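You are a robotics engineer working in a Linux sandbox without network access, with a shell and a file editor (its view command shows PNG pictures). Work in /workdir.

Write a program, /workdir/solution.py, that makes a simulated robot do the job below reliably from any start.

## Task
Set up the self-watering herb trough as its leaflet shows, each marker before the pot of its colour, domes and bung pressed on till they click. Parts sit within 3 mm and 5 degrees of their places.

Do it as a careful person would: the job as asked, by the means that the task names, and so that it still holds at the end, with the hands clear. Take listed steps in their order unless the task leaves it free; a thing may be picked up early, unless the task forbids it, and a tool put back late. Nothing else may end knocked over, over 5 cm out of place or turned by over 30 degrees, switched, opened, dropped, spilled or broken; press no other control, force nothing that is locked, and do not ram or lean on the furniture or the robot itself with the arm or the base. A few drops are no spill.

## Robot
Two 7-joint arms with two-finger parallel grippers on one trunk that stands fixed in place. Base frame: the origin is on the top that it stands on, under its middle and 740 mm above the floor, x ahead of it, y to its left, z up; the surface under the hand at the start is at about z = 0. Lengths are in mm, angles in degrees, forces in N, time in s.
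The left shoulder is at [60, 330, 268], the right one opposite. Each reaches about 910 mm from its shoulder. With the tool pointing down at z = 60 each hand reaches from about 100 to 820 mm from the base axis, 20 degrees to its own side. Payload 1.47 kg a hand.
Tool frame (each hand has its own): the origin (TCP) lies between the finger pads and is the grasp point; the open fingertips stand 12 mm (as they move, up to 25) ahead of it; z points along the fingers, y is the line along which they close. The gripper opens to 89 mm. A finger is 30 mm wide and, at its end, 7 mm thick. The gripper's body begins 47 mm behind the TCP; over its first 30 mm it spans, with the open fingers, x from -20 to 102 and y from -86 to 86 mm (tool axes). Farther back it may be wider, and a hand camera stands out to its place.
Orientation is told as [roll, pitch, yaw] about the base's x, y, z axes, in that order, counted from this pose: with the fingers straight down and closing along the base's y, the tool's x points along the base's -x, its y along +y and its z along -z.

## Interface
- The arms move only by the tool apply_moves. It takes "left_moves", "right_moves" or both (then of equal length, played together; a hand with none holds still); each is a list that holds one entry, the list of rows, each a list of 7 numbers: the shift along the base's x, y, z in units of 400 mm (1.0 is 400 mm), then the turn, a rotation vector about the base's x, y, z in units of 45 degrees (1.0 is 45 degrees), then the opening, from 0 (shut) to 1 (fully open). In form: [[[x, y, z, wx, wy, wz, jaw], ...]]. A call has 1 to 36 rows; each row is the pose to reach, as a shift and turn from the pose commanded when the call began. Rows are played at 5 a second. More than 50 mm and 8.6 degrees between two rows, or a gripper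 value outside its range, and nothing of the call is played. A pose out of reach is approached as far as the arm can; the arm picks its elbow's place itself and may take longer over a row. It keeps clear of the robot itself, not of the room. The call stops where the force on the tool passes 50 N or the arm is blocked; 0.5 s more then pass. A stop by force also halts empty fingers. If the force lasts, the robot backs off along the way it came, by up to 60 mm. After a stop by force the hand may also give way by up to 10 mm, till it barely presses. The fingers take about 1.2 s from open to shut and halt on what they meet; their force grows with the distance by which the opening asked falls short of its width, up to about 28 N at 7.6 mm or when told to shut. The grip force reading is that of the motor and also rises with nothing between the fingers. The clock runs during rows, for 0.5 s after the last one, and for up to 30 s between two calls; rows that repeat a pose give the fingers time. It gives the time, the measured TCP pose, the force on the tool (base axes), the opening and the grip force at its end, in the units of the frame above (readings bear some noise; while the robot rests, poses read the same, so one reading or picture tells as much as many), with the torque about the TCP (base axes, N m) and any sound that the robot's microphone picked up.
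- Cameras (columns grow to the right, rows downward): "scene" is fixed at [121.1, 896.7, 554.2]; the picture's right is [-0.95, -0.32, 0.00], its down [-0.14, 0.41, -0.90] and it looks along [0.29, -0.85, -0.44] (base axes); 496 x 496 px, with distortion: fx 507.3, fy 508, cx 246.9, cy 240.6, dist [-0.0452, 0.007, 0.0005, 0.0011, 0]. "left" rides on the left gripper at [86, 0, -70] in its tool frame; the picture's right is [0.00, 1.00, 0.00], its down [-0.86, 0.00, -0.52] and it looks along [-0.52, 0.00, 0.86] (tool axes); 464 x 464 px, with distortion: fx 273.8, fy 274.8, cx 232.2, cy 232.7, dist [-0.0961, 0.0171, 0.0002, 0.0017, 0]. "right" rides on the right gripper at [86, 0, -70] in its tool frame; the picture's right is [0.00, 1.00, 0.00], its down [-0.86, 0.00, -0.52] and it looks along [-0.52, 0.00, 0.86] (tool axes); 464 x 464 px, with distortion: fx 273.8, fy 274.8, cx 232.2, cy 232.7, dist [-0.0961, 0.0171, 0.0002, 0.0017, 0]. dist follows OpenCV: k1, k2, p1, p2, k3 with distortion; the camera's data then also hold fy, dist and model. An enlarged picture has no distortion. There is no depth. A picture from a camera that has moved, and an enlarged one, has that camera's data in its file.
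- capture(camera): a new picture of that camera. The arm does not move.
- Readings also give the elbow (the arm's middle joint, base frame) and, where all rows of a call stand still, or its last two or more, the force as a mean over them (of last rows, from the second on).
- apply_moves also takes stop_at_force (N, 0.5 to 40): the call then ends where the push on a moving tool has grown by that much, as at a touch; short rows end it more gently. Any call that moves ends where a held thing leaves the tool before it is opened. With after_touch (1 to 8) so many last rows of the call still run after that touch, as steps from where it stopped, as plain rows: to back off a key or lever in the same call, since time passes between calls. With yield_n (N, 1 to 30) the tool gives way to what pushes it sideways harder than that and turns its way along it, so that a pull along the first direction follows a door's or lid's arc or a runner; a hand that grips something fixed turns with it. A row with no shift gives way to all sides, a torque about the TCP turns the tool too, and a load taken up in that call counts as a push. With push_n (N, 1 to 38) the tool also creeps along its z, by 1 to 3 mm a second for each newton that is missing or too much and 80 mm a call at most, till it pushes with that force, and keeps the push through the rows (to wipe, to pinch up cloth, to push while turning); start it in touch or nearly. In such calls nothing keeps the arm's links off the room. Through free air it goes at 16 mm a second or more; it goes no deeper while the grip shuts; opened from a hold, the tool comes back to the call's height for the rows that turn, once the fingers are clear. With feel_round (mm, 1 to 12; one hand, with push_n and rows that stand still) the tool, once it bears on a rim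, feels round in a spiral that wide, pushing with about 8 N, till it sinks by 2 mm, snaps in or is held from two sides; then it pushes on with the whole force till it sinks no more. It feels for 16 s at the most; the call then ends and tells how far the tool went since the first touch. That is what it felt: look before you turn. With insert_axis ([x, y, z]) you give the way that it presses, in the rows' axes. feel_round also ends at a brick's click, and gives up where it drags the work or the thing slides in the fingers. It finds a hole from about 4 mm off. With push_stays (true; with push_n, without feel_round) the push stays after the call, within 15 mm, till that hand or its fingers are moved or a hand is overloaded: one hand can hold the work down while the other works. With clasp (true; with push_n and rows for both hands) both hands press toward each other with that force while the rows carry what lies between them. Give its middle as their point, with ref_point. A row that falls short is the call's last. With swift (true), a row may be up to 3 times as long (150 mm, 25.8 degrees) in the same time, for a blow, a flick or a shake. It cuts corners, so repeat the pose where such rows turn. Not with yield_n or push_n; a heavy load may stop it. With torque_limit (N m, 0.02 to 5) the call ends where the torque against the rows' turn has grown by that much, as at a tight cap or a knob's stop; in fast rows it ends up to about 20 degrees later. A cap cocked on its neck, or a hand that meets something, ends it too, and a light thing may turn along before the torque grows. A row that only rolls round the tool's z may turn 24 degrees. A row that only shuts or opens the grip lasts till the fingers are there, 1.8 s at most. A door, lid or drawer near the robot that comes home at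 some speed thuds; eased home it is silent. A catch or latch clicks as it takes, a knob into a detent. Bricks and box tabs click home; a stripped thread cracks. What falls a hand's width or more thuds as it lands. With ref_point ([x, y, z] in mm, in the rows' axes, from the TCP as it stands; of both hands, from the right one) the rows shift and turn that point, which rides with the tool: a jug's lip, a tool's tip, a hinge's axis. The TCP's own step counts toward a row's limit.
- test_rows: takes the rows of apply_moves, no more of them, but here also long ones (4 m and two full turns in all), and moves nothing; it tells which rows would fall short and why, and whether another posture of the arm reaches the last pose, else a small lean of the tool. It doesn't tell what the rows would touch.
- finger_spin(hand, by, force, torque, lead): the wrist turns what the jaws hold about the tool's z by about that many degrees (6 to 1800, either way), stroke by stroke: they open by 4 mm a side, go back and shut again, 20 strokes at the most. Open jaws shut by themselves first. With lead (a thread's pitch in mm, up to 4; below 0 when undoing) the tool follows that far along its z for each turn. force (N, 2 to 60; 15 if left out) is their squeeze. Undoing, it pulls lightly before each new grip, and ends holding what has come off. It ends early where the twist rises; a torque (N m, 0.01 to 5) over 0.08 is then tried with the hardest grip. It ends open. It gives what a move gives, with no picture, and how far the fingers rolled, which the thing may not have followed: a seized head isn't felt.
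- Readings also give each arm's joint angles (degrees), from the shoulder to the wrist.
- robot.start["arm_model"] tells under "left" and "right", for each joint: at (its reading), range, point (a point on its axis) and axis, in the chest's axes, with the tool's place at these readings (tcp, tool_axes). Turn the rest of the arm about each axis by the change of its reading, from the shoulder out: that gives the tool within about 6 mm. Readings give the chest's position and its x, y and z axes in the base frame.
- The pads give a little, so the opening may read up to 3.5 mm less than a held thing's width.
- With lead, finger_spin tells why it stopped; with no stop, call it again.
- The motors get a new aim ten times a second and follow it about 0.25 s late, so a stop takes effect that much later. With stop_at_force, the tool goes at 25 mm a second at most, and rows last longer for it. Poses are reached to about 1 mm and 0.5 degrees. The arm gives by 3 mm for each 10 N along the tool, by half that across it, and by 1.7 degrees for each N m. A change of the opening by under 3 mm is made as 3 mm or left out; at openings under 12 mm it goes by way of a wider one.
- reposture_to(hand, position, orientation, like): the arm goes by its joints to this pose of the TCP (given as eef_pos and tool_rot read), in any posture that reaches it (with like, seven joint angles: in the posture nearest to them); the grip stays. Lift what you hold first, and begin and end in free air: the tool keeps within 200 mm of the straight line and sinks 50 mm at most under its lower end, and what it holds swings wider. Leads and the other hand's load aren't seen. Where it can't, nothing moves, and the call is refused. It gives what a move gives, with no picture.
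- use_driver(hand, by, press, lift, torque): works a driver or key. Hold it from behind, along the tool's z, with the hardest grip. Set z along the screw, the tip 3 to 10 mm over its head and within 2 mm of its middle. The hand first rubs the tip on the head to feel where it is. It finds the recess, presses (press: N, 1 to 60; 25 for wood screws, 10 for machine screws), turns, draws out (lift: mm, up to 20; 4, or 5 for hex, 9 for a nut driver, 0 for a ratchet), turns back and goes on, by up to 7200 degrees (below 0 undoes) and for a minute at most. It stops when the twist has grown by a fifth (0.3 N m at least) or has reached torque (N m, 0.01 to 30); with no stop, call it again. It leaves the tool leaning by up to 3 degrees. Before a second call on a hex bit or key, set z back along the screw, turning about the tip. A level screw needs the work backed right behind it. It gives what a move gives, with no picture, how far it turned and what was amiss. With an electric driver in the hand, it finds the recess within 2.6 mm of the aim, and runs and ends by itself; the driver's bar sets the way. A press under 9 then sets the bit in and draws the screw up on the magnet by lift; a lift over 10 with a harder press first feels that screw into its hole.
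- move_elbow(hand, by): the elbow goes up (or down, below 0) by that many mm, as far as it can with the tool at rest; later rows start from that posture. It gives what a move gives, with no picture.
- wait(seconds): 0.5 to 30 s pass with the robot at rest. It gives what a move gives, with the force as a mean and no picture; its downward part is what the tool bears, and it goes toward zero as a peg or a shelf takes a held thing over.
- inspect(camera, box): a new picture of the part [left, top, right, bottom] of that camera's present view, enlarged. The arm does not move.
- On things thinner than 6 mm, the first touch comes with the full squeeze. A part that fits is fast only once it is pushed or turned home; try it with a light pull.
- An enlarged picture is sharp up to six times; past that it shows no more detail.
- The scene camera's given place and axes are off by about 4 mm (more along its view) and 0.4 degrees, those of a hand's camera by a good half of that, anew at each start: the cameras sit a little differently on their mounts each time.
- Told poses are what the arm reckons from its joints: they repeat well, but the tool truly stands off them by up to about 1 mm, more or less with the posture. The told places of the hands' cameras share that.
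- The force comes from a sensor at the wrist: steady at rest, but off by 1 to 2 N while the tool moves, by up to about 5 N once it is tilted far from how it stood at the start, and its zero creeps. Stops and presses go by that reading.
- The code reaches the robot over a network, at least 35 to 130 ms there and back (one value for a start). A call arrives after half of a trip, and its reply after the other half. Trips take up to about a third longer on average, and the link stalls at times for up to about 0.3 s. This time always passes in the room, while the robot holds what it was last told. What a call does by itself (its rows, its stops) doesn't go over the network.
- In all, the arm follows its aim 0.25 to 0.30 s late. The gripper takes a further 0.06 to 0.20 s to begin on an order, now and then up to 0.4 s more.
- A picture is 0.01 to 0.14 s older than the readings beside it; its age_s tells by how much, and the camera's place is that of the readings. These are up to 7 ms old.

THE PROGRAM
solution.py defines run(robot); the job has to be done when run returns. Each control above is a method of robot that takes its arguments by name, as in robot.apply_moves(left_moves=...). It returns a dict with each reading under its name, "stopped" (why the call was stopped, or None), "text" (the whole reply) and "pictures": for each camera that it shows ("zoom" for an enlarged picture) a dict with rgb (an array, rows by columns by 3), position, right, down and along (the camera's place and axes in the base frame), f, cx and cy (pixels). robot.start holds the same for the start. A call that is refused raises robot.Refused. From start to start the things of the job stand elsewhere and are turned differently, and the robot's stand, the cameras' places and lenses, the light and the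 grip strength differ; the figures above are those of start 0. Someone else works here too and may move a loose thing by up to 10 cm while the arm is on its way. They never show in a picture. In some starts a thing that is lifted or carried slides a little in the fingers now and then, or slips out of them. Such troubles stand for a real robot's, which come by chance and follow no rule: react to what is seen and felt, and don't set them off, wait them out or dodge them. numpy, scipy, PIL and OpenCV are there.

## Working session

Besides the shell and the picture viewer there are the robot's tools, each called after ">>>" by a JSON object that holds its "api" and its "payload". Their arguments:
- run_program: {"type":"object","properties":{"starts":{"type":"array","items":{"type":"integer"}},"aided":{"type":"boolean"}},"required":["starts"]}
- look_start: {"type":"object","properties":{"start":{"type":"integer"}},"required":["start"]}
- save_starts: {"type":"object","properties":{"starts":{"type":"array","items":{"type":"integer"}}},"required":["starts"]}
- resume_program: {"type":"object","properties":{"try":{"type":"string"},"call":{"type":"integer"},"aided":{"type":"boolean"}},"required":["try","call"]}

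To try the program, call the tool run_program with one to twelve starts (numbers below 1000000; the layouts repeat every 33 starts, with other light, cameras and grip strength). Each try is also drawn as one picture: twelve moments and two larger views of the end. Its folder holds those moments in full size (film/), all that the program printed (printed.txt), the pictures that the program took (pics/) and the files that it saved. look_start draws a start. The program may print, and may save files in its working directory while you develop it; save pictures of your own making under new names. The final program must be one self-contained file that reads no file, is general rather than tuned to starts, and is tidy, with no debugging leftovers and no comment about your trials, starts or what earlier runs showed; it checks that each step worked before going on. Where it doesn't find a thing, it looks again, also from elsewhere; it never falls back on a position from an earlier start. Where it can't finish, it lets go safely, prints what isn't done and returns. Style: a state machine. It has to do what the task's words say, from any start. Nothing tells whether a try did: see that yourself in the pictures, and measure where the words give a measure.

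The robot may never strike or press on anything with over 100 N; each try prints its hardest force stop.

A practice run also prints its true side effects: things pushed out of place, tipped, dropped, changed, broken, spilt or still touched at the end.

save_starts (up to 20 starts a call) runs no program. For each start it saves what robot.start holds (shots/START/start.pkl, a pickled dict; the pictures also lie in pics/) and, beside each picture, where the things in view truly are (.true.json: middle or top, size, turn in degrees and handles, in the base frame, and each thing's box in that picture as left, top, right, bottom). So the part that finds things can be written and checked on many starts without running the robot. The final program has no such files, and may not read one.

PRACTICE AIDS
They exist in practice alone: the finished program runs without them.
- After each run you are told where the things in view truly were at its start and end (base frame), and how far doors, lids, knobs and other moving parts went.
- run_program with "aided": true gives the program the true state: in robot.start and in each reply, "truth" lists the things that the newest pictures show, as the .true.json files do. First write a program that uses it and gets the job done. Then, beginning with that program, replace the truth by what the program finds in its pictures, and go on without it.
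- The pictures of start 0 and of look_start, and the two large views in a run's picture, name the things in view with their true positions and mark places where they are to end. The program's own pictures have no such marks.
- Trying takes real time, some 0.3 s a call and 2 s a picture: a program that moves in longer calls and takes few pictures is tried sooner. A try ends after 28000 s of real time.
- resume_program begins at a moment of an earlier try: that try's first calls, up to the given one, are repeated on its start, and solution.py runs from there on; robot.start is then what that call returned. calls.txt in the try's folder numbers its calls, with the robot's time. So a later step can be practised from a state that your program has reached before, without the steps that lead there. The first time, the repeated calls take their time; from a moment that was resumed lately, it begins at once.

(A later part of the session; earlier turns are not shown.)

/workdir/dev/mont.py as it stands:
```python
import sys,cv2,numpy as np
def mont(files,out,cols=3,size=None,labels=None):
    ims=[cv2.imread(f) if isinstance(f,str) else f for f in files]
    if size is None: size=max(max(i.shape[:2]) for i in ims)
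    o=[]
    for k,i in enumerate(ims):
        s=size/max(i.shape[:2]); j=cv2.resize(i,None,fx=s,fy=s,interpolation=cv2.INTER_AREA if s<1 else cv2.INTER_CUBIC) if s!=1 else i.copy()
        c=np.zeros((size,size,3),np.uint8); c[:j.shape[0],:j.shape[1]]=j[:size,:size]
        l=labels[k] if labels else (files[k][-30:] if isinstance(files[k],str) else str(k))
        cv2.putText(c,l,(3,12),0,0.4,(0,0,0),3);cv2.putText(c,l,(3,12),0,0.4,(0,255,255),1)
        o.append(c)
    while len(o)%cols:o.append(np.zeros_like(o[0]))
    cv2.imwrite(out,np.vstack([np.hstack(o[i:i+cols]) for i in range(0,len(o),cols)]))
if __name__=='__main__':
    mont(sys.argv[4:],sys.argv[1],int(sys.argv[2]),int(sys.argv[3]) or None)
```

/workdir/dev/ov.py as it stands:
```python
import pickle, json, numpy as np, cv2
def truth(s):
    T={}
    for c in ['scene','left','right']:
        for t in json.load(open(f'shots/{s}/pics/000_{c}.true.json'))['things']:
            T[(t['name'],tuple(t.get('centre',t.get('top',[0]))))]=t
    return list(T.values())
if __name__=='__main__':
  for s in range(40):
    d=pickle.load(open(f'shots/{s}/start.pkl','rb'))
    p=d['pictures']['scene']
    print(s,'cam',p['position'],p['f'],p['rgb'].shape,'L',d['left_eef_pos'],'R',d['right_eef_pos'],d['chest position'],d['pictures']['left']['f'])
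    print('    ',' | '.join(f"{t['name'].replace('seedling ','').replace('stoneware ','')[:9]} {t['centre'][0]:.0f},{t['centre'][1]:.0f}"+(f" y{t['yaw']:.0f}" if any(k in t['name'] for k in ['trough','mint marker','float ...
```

View /tmp/m.png

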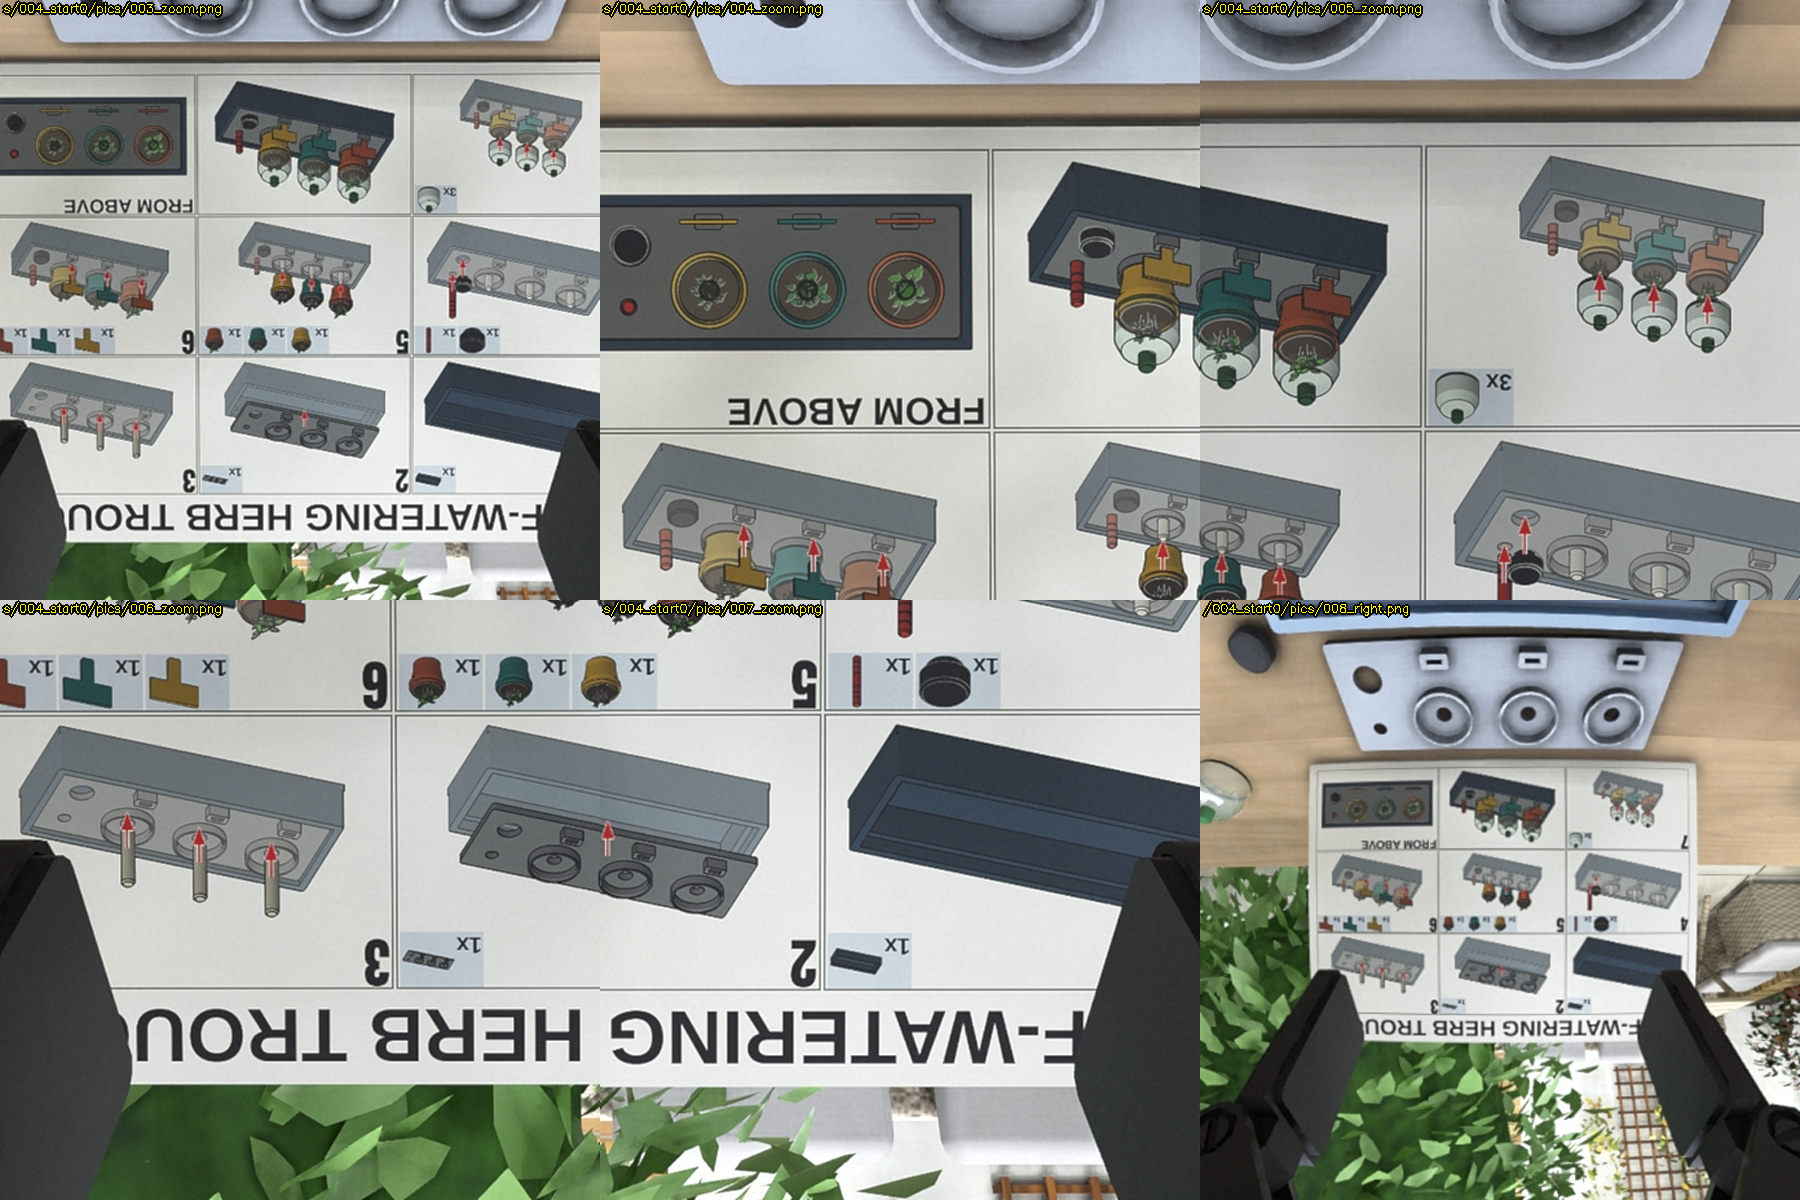

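```bash
cd /workdir; cat > dev/leaf.py <<'E'
import pickle,cv2,numpy as np,sys
sys.path.insert(0,'dev')
from mont import mont
ims=[];lab=[]
for s in range(33):
    d=pickle.load(open(f'shots/{s}/start.pkl','rb'))
    best=None
    for c in ['right','left']:
        p=d['pictures'][c]['rgb']
        g=cv2.cvtColor(p,cv2.COLOR_RGB2HSV)
        n=((g[230:,:,1]<40)&(g[230:,:,2]>150)).sum()
        if best is None or n>best[0]: best=(n,p)
    ims.append(best[1][170:464][::-1,::-1,::-1].copy());lab.append(str(s))
rows=[np.hstack(ims[i:i+4]+[ims[0]*0]*(4-len(ims[i:i+4]))) for i in range(0,20,4)]
cv2.imwrite('/tmp/m.png',np.vstack(rows))
E
python3 dev/leaf.py
```

```text
(no output)
```

View /tmp/m.png

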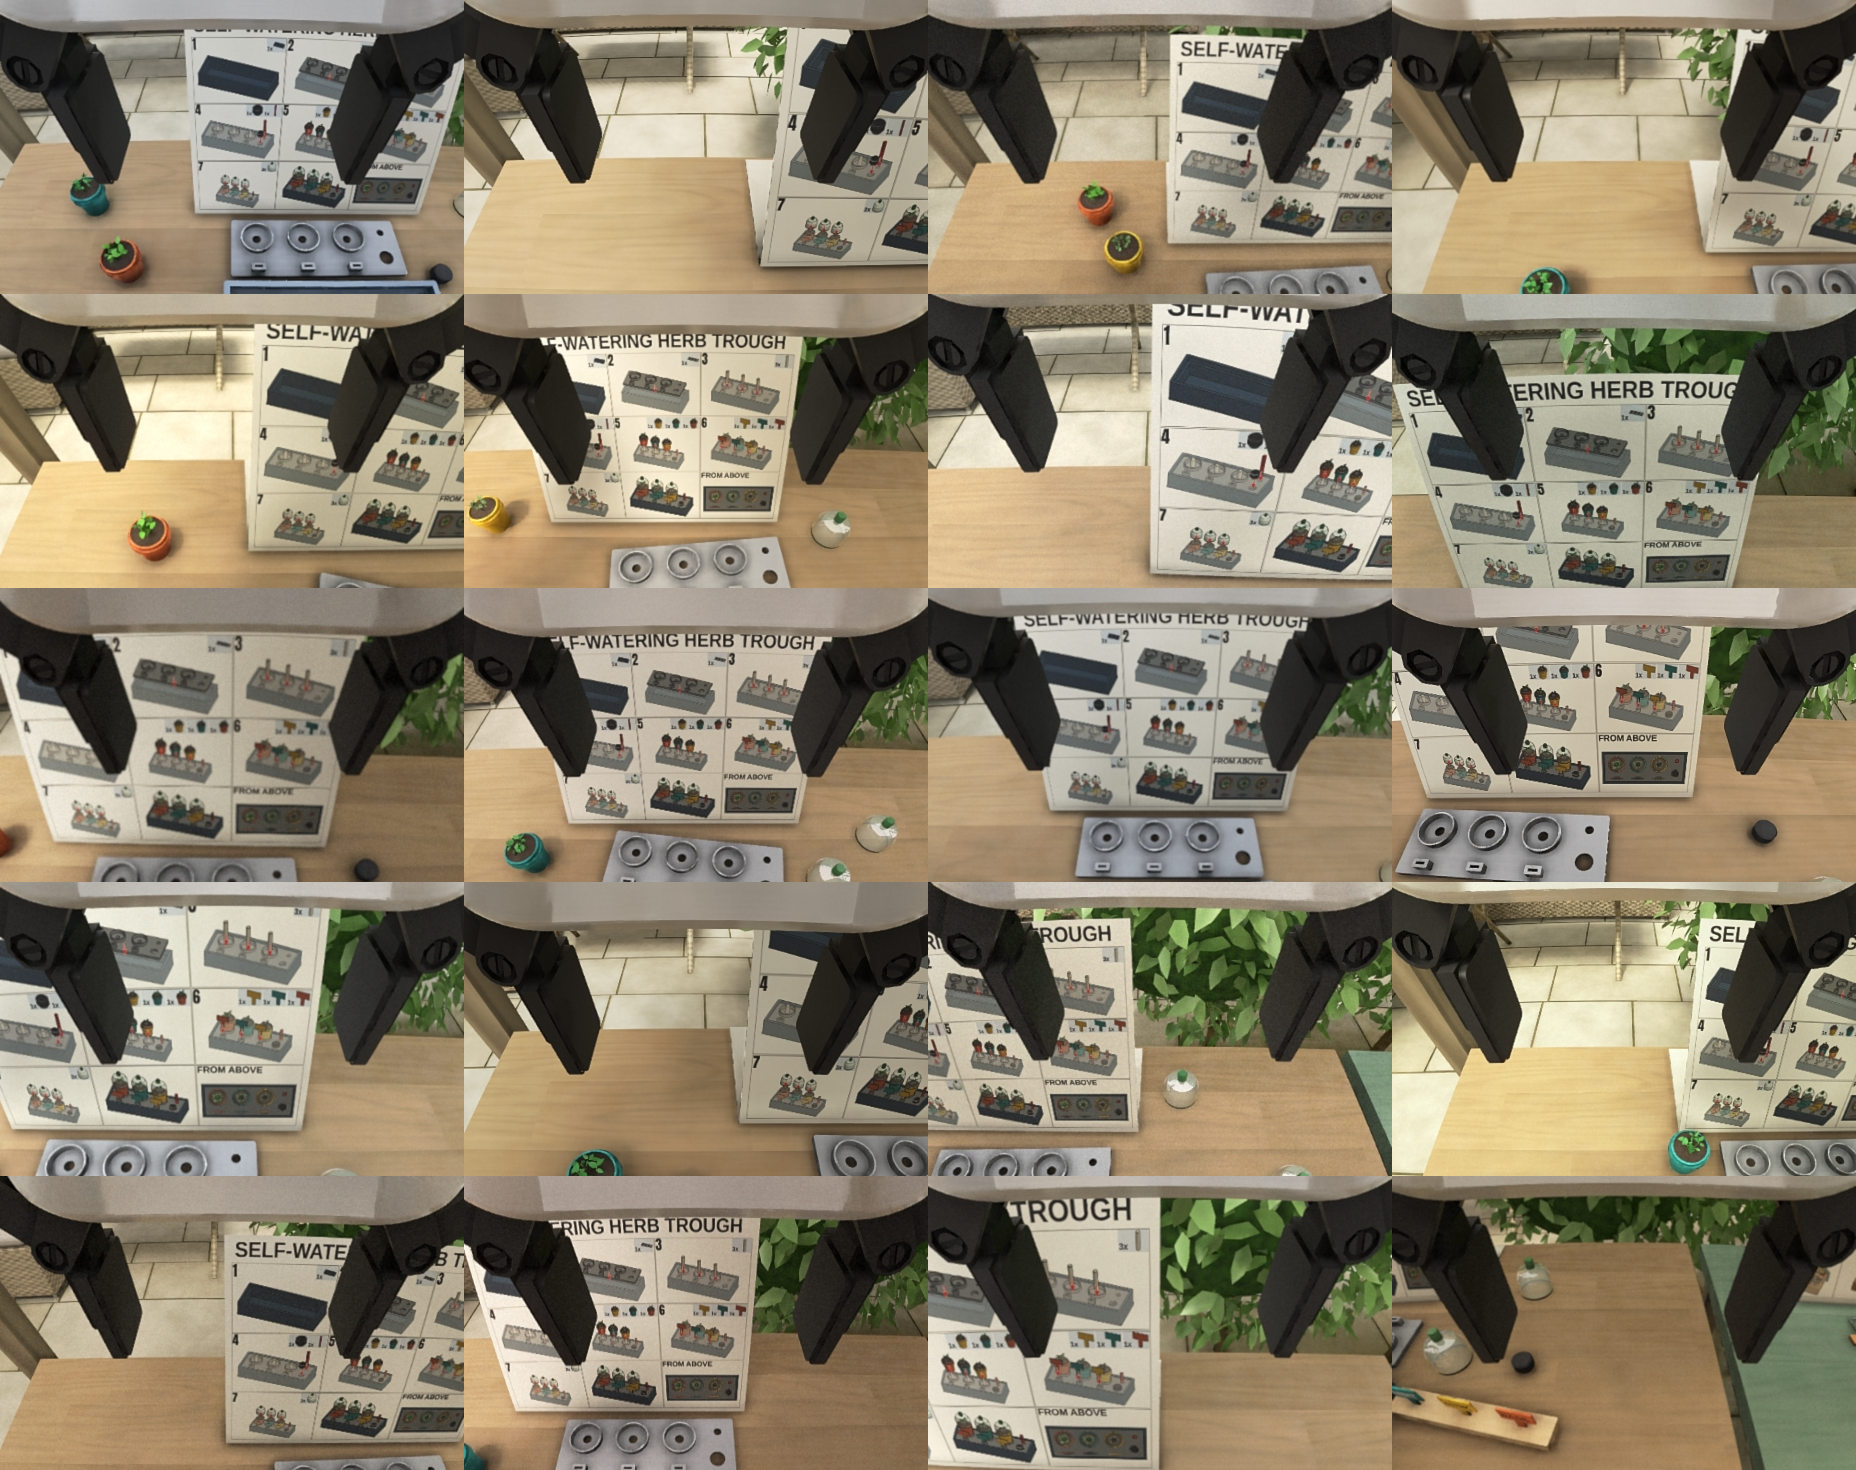

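View /workdir/runs/004_start0/film.png

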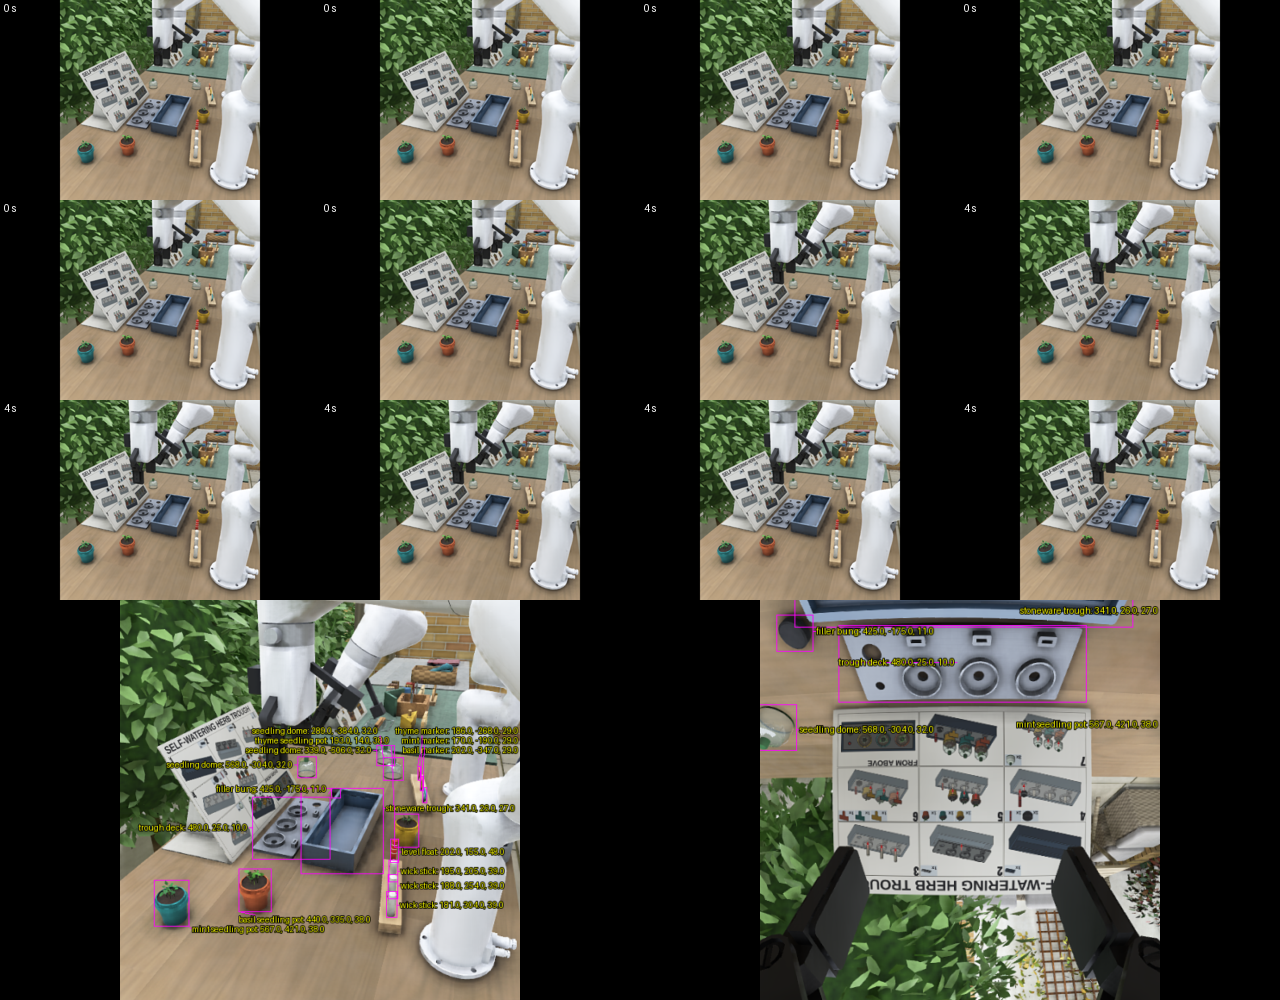

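```bash
cd /workdir; cat > dev/lib0.py <<'E'
import numpy as np, pickle, time
from scipy.spatial.transform import Rotation as Rot
np.set_printoptions(precision=2,suppress=True,linewidth=200)
R0=np.diag([-1.,1,-1])
def rotm(rpy): return Rot.from_euler('xyz',rpy,degrees=True).as_matrix()@R0
CAM=np.array([86.,0,-70])
class B:
    def __init__(s,robot):
        s.r=robot; s.last=robot.start; s.jaw={h:min(1,robot.start[h+'_opening']/88.8) for h in ('left','right')}; s.log=[]
        s.truth=robot.start.get('truth')
    def pos(s,h): return np.array(s.last[h+'_eef_pos'])
    def rot(s,h): return rotm(s.last[h+'_tool_rot'])
    def rows(s,h,rows,**k):
        s.last=s.r.apply_moves(**{h+'_moves':[[list(map(float,r)) for r in rows]]},**k)
        if s.last['stopped']: print('  stopped:',s.last['stopped'])
        return s.last
    def goto(s,h,p,rpy=None,jaw=None,step=45,**k):
        if jaw is not None: s.jaw[h]=jaw
        p0=s.pos(h); r0=s.rot(h)
        R=r0 if rpy is None else (rotm(rpy) if np.ndim(rpy)==1 else rpy)
        d=np.array(p)-p0; w=Rot.from_matrix(R@r0.T).as_rotvec(degrees=True)
        n=int(max(1,np.ceil(np.linalg.norm(d)/step),np.ceil(np.linalg.norm(w)/8)))
        return s.rows(h,[[*(d*k/n/400),*(w*k/n/45),s.jaw[h]] for k in range(1,n+1)],**k)
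    def shift(s,h,d,step=45,**k):
        d=np.array(d,float);n=int(max(1,np.ceil(np.linalg.norm(d)/step)))
        return s.rows(h,[[*(d*k/n/400),0,0,0,s.jaw[h]] for k in range(1,n+1)],**k)
    def grip(s,h,mm):
        s.jaw[h]=mm/88.8
        return s.rows(h,[[0,0,0,0,0,0,s.jaw[h]]]*2)
    def show(s,h,tag=''):
        l=s.last
        print(tag,h,l['clock'],l[h+'_eef_pos'],l[h+'_tool_rot'],'F',l[h+'_ft_force'],'M',l[h+'_moment'],'op',l[h+'_opening'],l[h+'_gripper_force'],[x for x in l['text'].split('\n') if not x.startswith(('left_','right_','chest','clock')) and 'joints allow' not in x])
    def keep(s,h,pic,tag):
        s.log.append(dict(tag=tag,hand=h,pic=pic,read={k:v for k,v in s.last.items() if k not in('pictures','text')}))
        return pic
    def cap(s,h,tag=''):
        return s.keep(h,s.r.capture(camera=h)['pictures'][h],tag)
    def zoom(s,h,P,rad,tag=''):
        if h=='scene':
            c=s.r.start['pictures']['scene']; X=np.array([c['right'],c['down'],c['along']])@(np.array(P)-c['position']); W=496
        else:
            c=s.r.start['pictures'][h]
            t=s.rot(h).T@(np.array(P)-s.pos(h))-CAM
            X=np.array([[0,1,0],[-.8565,0,-.516],[-.516,0,.8565]])@t; W=464
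        x=X[:2]/X[2]; r2=x@x; x=x*(1+c['dist'][0]*r2+c['dist'][1]*r2*r2)
        u=x*c['f']+[c['cx'],c['cy']]; r=max(W/12,rad*c['f']/X[2]); r=min(r,W/2)
        u=np.clip(u,r,W-r)
        return s.keep(h,s.r.inspect(camera=h,box=[int(round(v)) for v in (u[0]-r,u[1]-r,u[0]+r,u[1]+r)])['pictures']['zoom'],tag)
    def view(s,h,P,dist,yaw,elev):
        """camera looks at P from dist, elev degrees above the horizon"""
        pitch=-(59-elev)
        R=rotm([0,pitch,yaw]); al=R@np.array([-.516,0,.8565])
        return s.goto(h,np.array(P)-al*dist-R@CAM,R)
    def save(s,n='log.pkl'): pickle.dump(s.log,open(n,'wb'))
E
cat > /tmp/main.py <<'E'
def run(robot):
    b=B(robot)
    b.goto('left',[350,400,340],[0,0,0])
    h='right'
    for el,d,yaw in [(85,260,0),(60,260,0),(60,260,50),(85,260,-60)]:
        b.view(h,[410,25,20],d+40,yaw,el); b.show(h); b.cap(h,'deck')
        b.zoom(h,[480,-40,10],90,'deck');b.zoom(h,[480,100,10],90,'deck'); b.zoom(h,[341,-70,40],90,'trough'); b.zoom(h,[341,120,40],90,'trough')
    b.goto(h,[380,-200,300],[0,0,0])
    for P,rad,yaw,tag in [([425,-175,11],25,0,'bung'),([568,-304,32],45,0,'dome')]:
        for el in (70,40):
            b.view(h,P,240,yaw,el); b.show(h); b.zoom(h,P,rad,tag)
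    b.goto(h,[400,-250,300],[0,0,0])
    b.goto(h,[350,-250,250],[0,0,90])
    b.view(h,[186,-268,29],240,170,50); b.show(h); b.cap(h,'marker'); b.zoom(h,[186,-268,29],35,'marker')
    b.goto(h,[350,-250,300],[0,0,90])
    b.goto(h,[350,-300,300],[0,0,0])
    h='left'
    for el in (80,40):
        b.view(h,[440,335,38],240,0,el); b.show(h); b.zoom(h,[440,335,38],50,'pot')
    b.goto(h,[350,300,300],[0,0,0])
    b.goto(h,[300,300,250],[0,0,-90])
    b.view(h,[198,180,40],260,-130,50); b.show(h); b.cap(h,'wick'); b.zoom(h,[198,180,40],55,'wick'); b.zoom(h,[193,14,38],50,'pot')
    b.save()
E
cat dev/lib0.py /tmp/main.py > solution.py
```

```text
(no output)
```

>>> {"api": "run_program", "payload": {"starts": [0]}}

```text
start 0: the program ran to its end; ended at 44 s after 51 calls; force stops 0; side effects: none; picture: runs/005_start0/film.png
truly, at the start (base frame, mm): stoneware trough middle [341.0, 26.0, 27.0], turned -91.0 degrees; trough deck middle [480.0, 25.0, 10.0], turned -90.0 degrees; wick stick middle [181.0, 304.0, 39.0], turned -82.0 degrees; basil seedling pot middle [440.0, 335.0, 38.0], turned 117.0 degrees; basil marker middle [202.0, -347.0, 29.0], turned -78.0 degrees; wick stick middle [188.0, 254.0, 39.0], turned -82.0 degrees; mint seedling pot middle [567.0, 421.0, 38.0], turned -94.0 degrees; mint marker middle [170.0, -190.0, 29.0], turned -78.0 degrees; wick stick middle [195.0, 205.0, 39.0], turned -82.0 degrees; thyme seedling pot middle [193.0, 14.0, 38.0], turned 31.0 degrees; thyme marker middle [186.0, -268.0, 29.0], turned -78.0 degrees; level float middle [202.0, 155.0, 48.0], turned -82.0 degrees; seedling dome middle [339.0, -506.0, 32.0], turned -49.0 degrees; seedling dome middle [289.0, -384.0, 32.0], turned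 27.0 degrees; seedling dome middle [568.0, -304.0, 32.0], turned -156.0 degrees; filler bung middle [425.0, -175.0, 11.0], turned -22.0 degrees
truly, at the end (base frame, mm): stoneware trough middle [341.0, 26.0, 27.0], turned -91.0 degrees; trough deck middle [480.0, 25.0, 10.0], turned -90.0 degrees; wick stick middle [181.0, 304.0, 39.0], turned -82.0 degrees; basil seedling pot middle [440.0, 335.0, 38.0], turned 117.0 degrees; basil marker middle [202.0, -347.0, 29.0], turned -78.0 degrees; wick stick middle [188.0, 254.0, 39.0], turned -82.0 degrees; mint seedling pot middle [567.0, 421.0, 38.0], turned -94.0 degrees; mint marker middle [170.0, -190.0, 29.0], turned -78.0 degrees; wick stick middle [195.0, 205.0, 39.0], turned -82.0 degrees; thyme seedling pot middle [193.0, 14.0, 38.0], turned 31.0 degrees; thyme marker middle [186.0, -268.0, 29.0], turned -78.0 degrees; level float middle [202.0, 155.0, 48.0], turned -82.0 degrees; seedling dome middle [339.0, -506.0, 32.0], turned -49.0 degrees; seedling dome middle [289.0, -384.0, 32.0], turned 27.0 degrees; seedling dome middle [568.0, -304.0, 32.0], turned -156.0 degrees; filler bung middle [425.0, -175.0, 11.0], turned -22.0 degrees
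 right 4.2 [429.8, 25.4, 218.1] [0.1, 26.0, 0.0] F [0.1, 0.3, 0.4] M [-0.03, -0.02, 0.03] op 88.8 0.0 []
 right 6.0 [344.5, 24.4, 207.9] [0.1, 1.1, 0.1] F [0.2, -0.2, 0.1] M [0.05, 0.05, 0.01] op 88.8 0.1 []
 right 8.5 [367.7, -25.7, 208.4] [-0.3, 1.0, 50.1] F [0.5, 0.2, 0.3] M [-0.03, 0.07, 0.0] op 88.8 0.2 []
 right 12.4 [420.3, 7.5, 218.5] [-0.1, 26.1, -60.5] F [-0.5, 0.2, 0.4] M [-0.03, -0.07, -0.03] op 88.8 0.1 []
 right 16.7 [414.0, -174.6, 151.0] [0.1, 11.1, -0.1] F [0.1, 0.8, 0.5] M [-0.1, -0.01, 0.03] op 88.8 0.2 []
 right 18.2 [344.9, -175.8, 127.0] [-0.1, -19.3, -0.1] F [0.1, 0.2, 0.0] M [-0.03, 0.04, -0.01] op 88.8 0.1 []
 right 20.9 [556.0, -302.7, 172.1] [0.1, 11.3, 0.1] F [0.1, 0.4, 0.8] M [-0.04, -0.01, 0.02] op 88.8 0.0 []
 right 23.8 [489.5, -304.5, 148.7] [0.0, -19.1, 0.0] F [-0.2, 0.3, 0.2] M [-0.05, -0.01, -0.02] op 88.8 0.1 []
 right 29.2 [345.9, -251.0, 247.9] [0.2, 0.2, 92.8] F [-0.1, 0.3, 0.4] M [-0.04, -0.01, 0.01] op 88.8 0.0 ['right hand out of reach, approached as far as the arm can: row 1 (row 1: joint 2, 7 at its end (1 is at the shoulder); short by 8.0 mm and 5.0 degrees)']
 left 36.6 [453.0, 336.4, 178.1] [0.1, 20.9, 0.0] F [0.1, 0.1, 0.1] M [0.0, 0.0, 0.02] op 88.8 0.1 []
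 left 38.2 [359.5, 334.9, 153.7] [0.1, -19.3, 0.1] F [-0.4, -0.1, 0.0] M [0.01, -0.04, 0.0] op 88.8 0.1 []
 left 43.5 [296.3, 294.8, 246.5] [-0.1, 0.0, -92.4] F [0.0, 0.3, 0.4] M [-0.04, -0.01, -0.02] op 88.8 0.0 ['left hand out of reach, approached as far as the arm can: row 1 (row 1: joint 2, 7 at its end (1 is at the shoulder); short by 11.0 mm and 4.0 degrees)']
```

```bash
cd /workdir; ls runs/005_start0 runs/005_start0/pics | tr '\n' ' '; python3 - <<'E'
import pickle,sys,glob
sys.path.insert(0,'dev')
from mont import mont
L=pickle.load(open(glob.glob('runs/005_start0/**/log.pkl',recursive=True)[0],'rb'))
print([(i,l['tag']) for i,l in enumerate(L)])
idx=[1,2,3,4,6,7,8,9,11]
mont([L[i]['pic']['rgb'][:,:,::-1].copy() for i in idx],'/tmp/m.png',3,500,[str(i) for i in idx])
idx=list(range(20,len(L)))
mont([L[i]['pic']['rgb'][:,:,::-1].copy() for i in idx],'/tmp/m2.png',4,464,[str(i) for i in idx])
E
```

```text
runs/005_start0: calls.txt film film.png log.pkl pics printed.txt solution.py  runs/005_start0/pics: 000_left.json 000_left.png 000_right.json 000_right.png 000_scene.json 000_scene.png 003_right.json 003_right.png 004_zoom.json 004_zoom.png 005_zoom.json 005_zoom.png 006_zoom.json 006_zoom.png 007_zoom.json 007_zoom.png 010_right.json 010_right.png 011_zoom.json 011_zoom.png 012_zoom.json 012_zoom.png 013_zoom.json 013_zoom.png 014_zoom.json 014_zoom.png 016_right.json 016_right.png 017_zoom.json 017_zoom.png 018_zoom.json 018_zoom.png 019_zoom.json 019_zoom.png 020_zoom.json 020_zoom.png 023_right.json 023_right.png 024_zoom.json 024_zoom.png 025_zoom.json 025_zoom.png 026_zoom.json 026_zoom.png 027_zoom.json 027_zoom.png 030_zoom.json 030_zoom.png 033_zoom.json 033_zoom.png 035_zoom.json 035_zoom.png 038_zoom.json 038_zoom.png 043_right.json 043_right.png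 044_zoom.json 044_zoom.png 049_zoom.json 049_zoom.png 051_zoom.json 051_zoom.png 056_left.json 056_left.png 057_zoom.json 057_zoom.png 058_zoom.json 058_zoom.png [(0, 'deck'), (1, 'deck'), (2, 'deck'), (3, 'trough'), (4, 'trough'), (5, 'deck'), (6, 'deck'), (7, 'deck'), (8, 'trough'), (9, 'trough'), (10, 'deck'), (11, 'deck'), (12, 'deck'), (13, 'trough'), (14, 'trough'), (15, 'deck'), (16, 'deck'), (17, 'deck'), (18, 'trough'), (19, 'trough'), (20, 'bung'), (21, 'bung'), (22, 'dome'), (23, 'dome'), (24, 'marker'), (25, 'marker'), (26, 'pot'), (27, 'pot'), (28, 'wick'), (29, 'wick'), (30, 'pot')]
```

View /tmp/m.png

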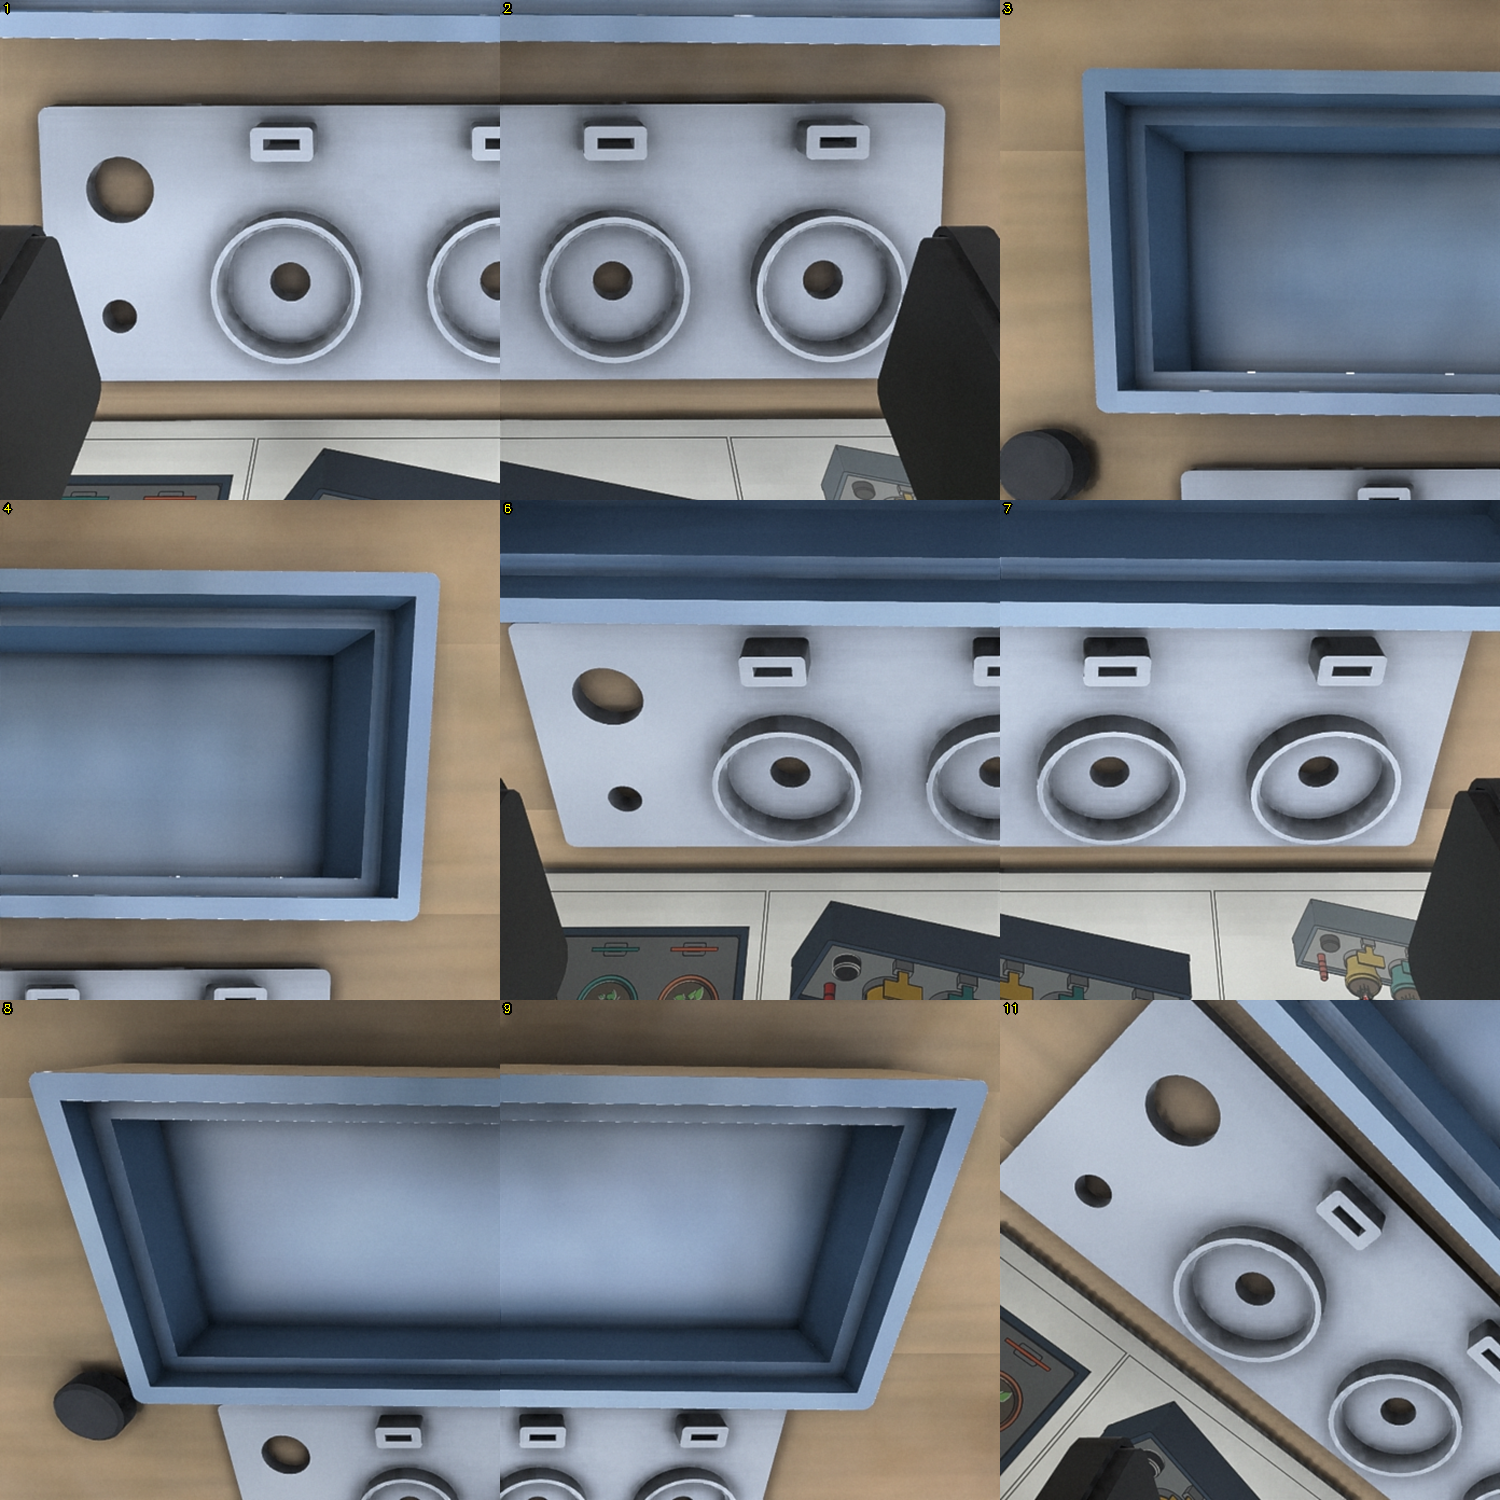

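View /tmp/m2.png

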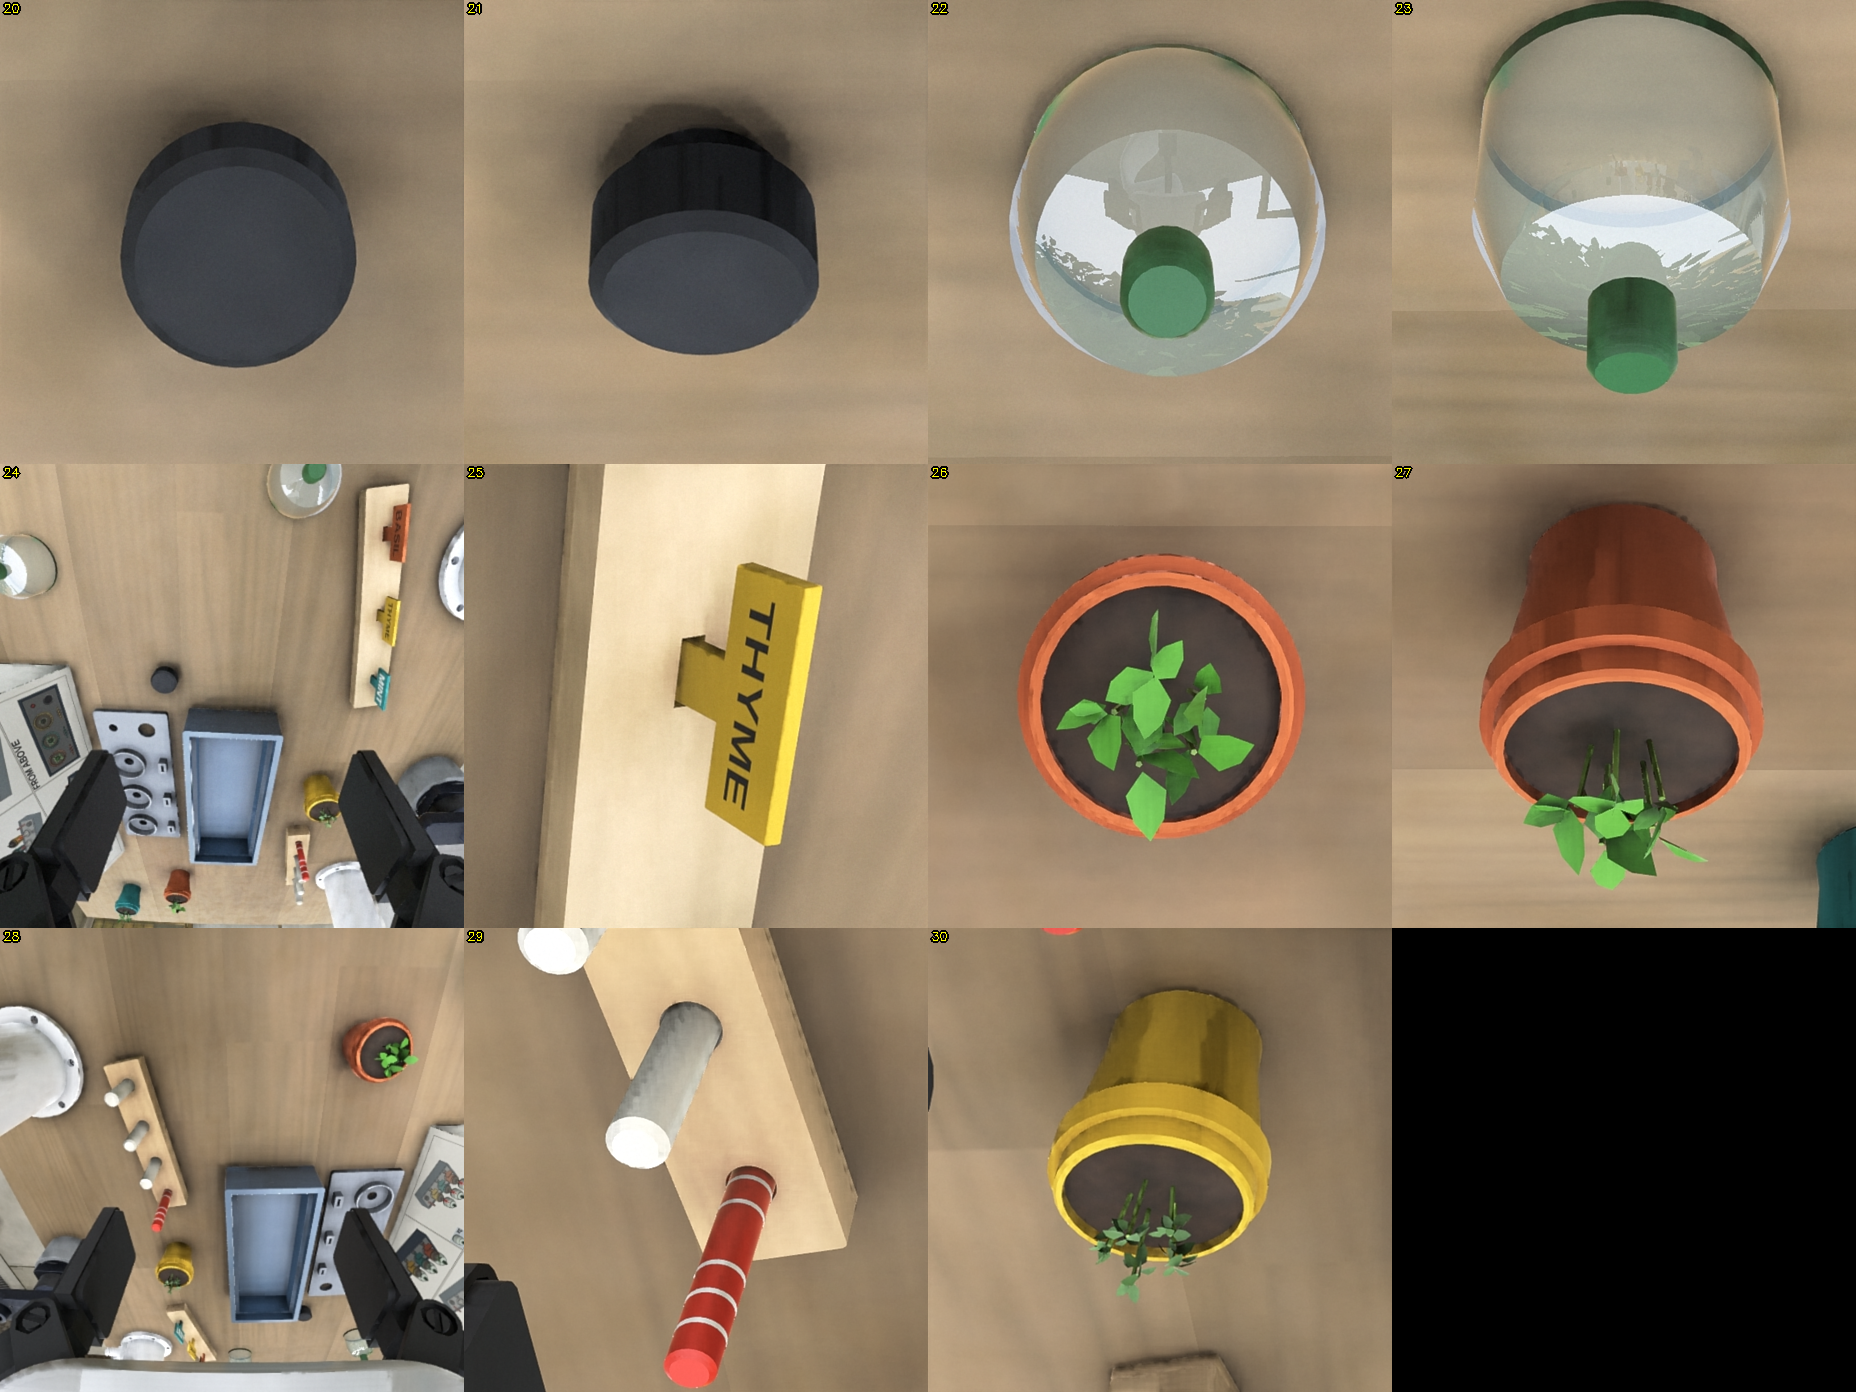

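```bash
cd /workdir
python3 - <<'E'
import pickle,numpy as np,cv2
from scipy.spatial.transform import Rotation as Rot
np.set_printoptions(precision=2,suppress=True,linewidth=200)
R0=np.diag([-1.,1,-1])
for s in range(12):
    d=pickle.load(open(f'shots/{s}/start.pkl','rb'))
    out=[]
    for h in ['left','right']:
        p=d['pictures'][h]; R=np.array(d['arm_model'][h]['tool_axes']).T
        R=Rot.from_euler('xyz',d[h+'_tool_rot'],degrees=True).as_matrix()@R0
        t=R.T@(p['position']-d[h+'_eef_pos']); C=R.T@np.array([p['right'],p['down'],p['along']]).T
        a=np.radians(31); N=np.array([[0,1,0],[-np.cos(a),0,-np.sin(a)],[-np.sin(a),0,np.cos(a)]]).T
        g=p['rgb'].astype(float).mean(2)
        e=lambda row,a,b:(lambda x:(a+np.argmax(np.abs(np.gradient(x)))))(g[row,a:b])
        out+=[t,Rot.from_matrix(N.T@C).as_rotvec(degrees=True),p['f'],p['cx'],p['cy'],p['dist'][0],e(320,110,145),e(320,320,355)]
    print(s,*out)
E
```

```text
0 [ 85.2    0.83 -69.7 ] [-0.05 -0.01  0.06] 273.8 232.2 232.7 -0.0961 133 335 [ 84.4   -0.53 -69.8 ] [-0.1   0.07  0.06] 273.8 232.2 232.7 -0.0961 122 343
1 [ 84.8  -0.6 -70. ] [-0.11  0.01  0.01] 273.8 232.2 232.7 -0.0961 125 328 [ 86.28  -1.48 -69.75] [-0.15 -0.02 -0.02] 273.8 232.2 232.7 -0.0961 126 331
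2 [ 84.78   0.8  -69.85] [-0.16 -0.01 -0.02] 273.8 232.2 232.7 -0.0961 132 337 [ 84.3  -0.9 -69.5] [-0.1   0.    0.07] 273.8 232.2 232.7 -0.0961 128 338
3 [ 85.95  -0.88 -69.81] [-0.06 -0.05  0.04] 273.8 232.2 232.7 -0.0961 132 334 [ 87.08   0.   -69.65] [-0.04 -0.02  0.03] 273.8 232.2 232.7 -0.0961 132 336
4 [ 84.68   0.7  -69.45] [-0.1  -0.11  0.01] 273.8 232.2 232.7 -0.0961 135 329 [ 84.4  -1.3 -69.8] [-0.09 -0.07  0.01] 273.8 232.2 232.7 -0.0961 129 332
5 [ 85.64   0.53 -69.6 ] [-0.12  0.02  0.01] 273.8 232.2 232.7 -0.0961 133 331 [ 84.52   0.   -69.85] [-0.12 -0.04 -0.03] 273.8 232.2 232.7 -0.0961 137 329
6 [ 84.9    0.95 -69.6 ] [-0.22 -0.01  0.07] 273.8 232.2 232.7 -0.0961 144 338 [ 84.5  -0.9 -69.5] [-0.2   0.03 -0.  ] 273.8 232.2 232.7 -0.0961 130 329
7 [ 85.18  -0.78 -69.75] [-0.1  -0.02  0.06] 273.8 232.2 232.7 -0.0961 141 338 [ 86.9  -0.8 -69.5] [-0.15  0.02  0.03] 273.8 232.2 232.7 -0.0961 133 333
8 [ 85.9   -0.99 -69.8 ] [-0.17 -0.07 -0.01] 273.8 232.2 232.7 -0.0961 137 335 [ 87.3  -0.3 -69.7] [-0.14 -0.07  0.01] 273.8 232.2 232.7 -0.0961 134 327
9 [ 86.4   0.8 -69.7] [-0.06  0.04 -0.08] 273.8 232.2 232.7 -0.0961 137 332 [ 84.7    1.55 -69.7 ] [-0.07  0.01 -0.11] 273.8 232.2 232.7 -0.0961 137 331
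10 [ 86.7    0.33 -69.8 ] [-0.2   0.08  0.03] 273.8 232.2 232.7 -0.0961 125 333 [ 85.28   1.85 -69.65] [-0.22  0.12 -0.04] 273.8 232.2 232.7 -0.0961 129 333
11 [ 85.02  -0.24 -70.15] [-0.07  0.01  0.1 ] 273.8 232.2 232.7 -0.0961 134 334 [ 85.5  -1.2 -69.7] [-0.04 -0.08  0.07] 273.8 232.2 232.7 -0.0961 130 329
```

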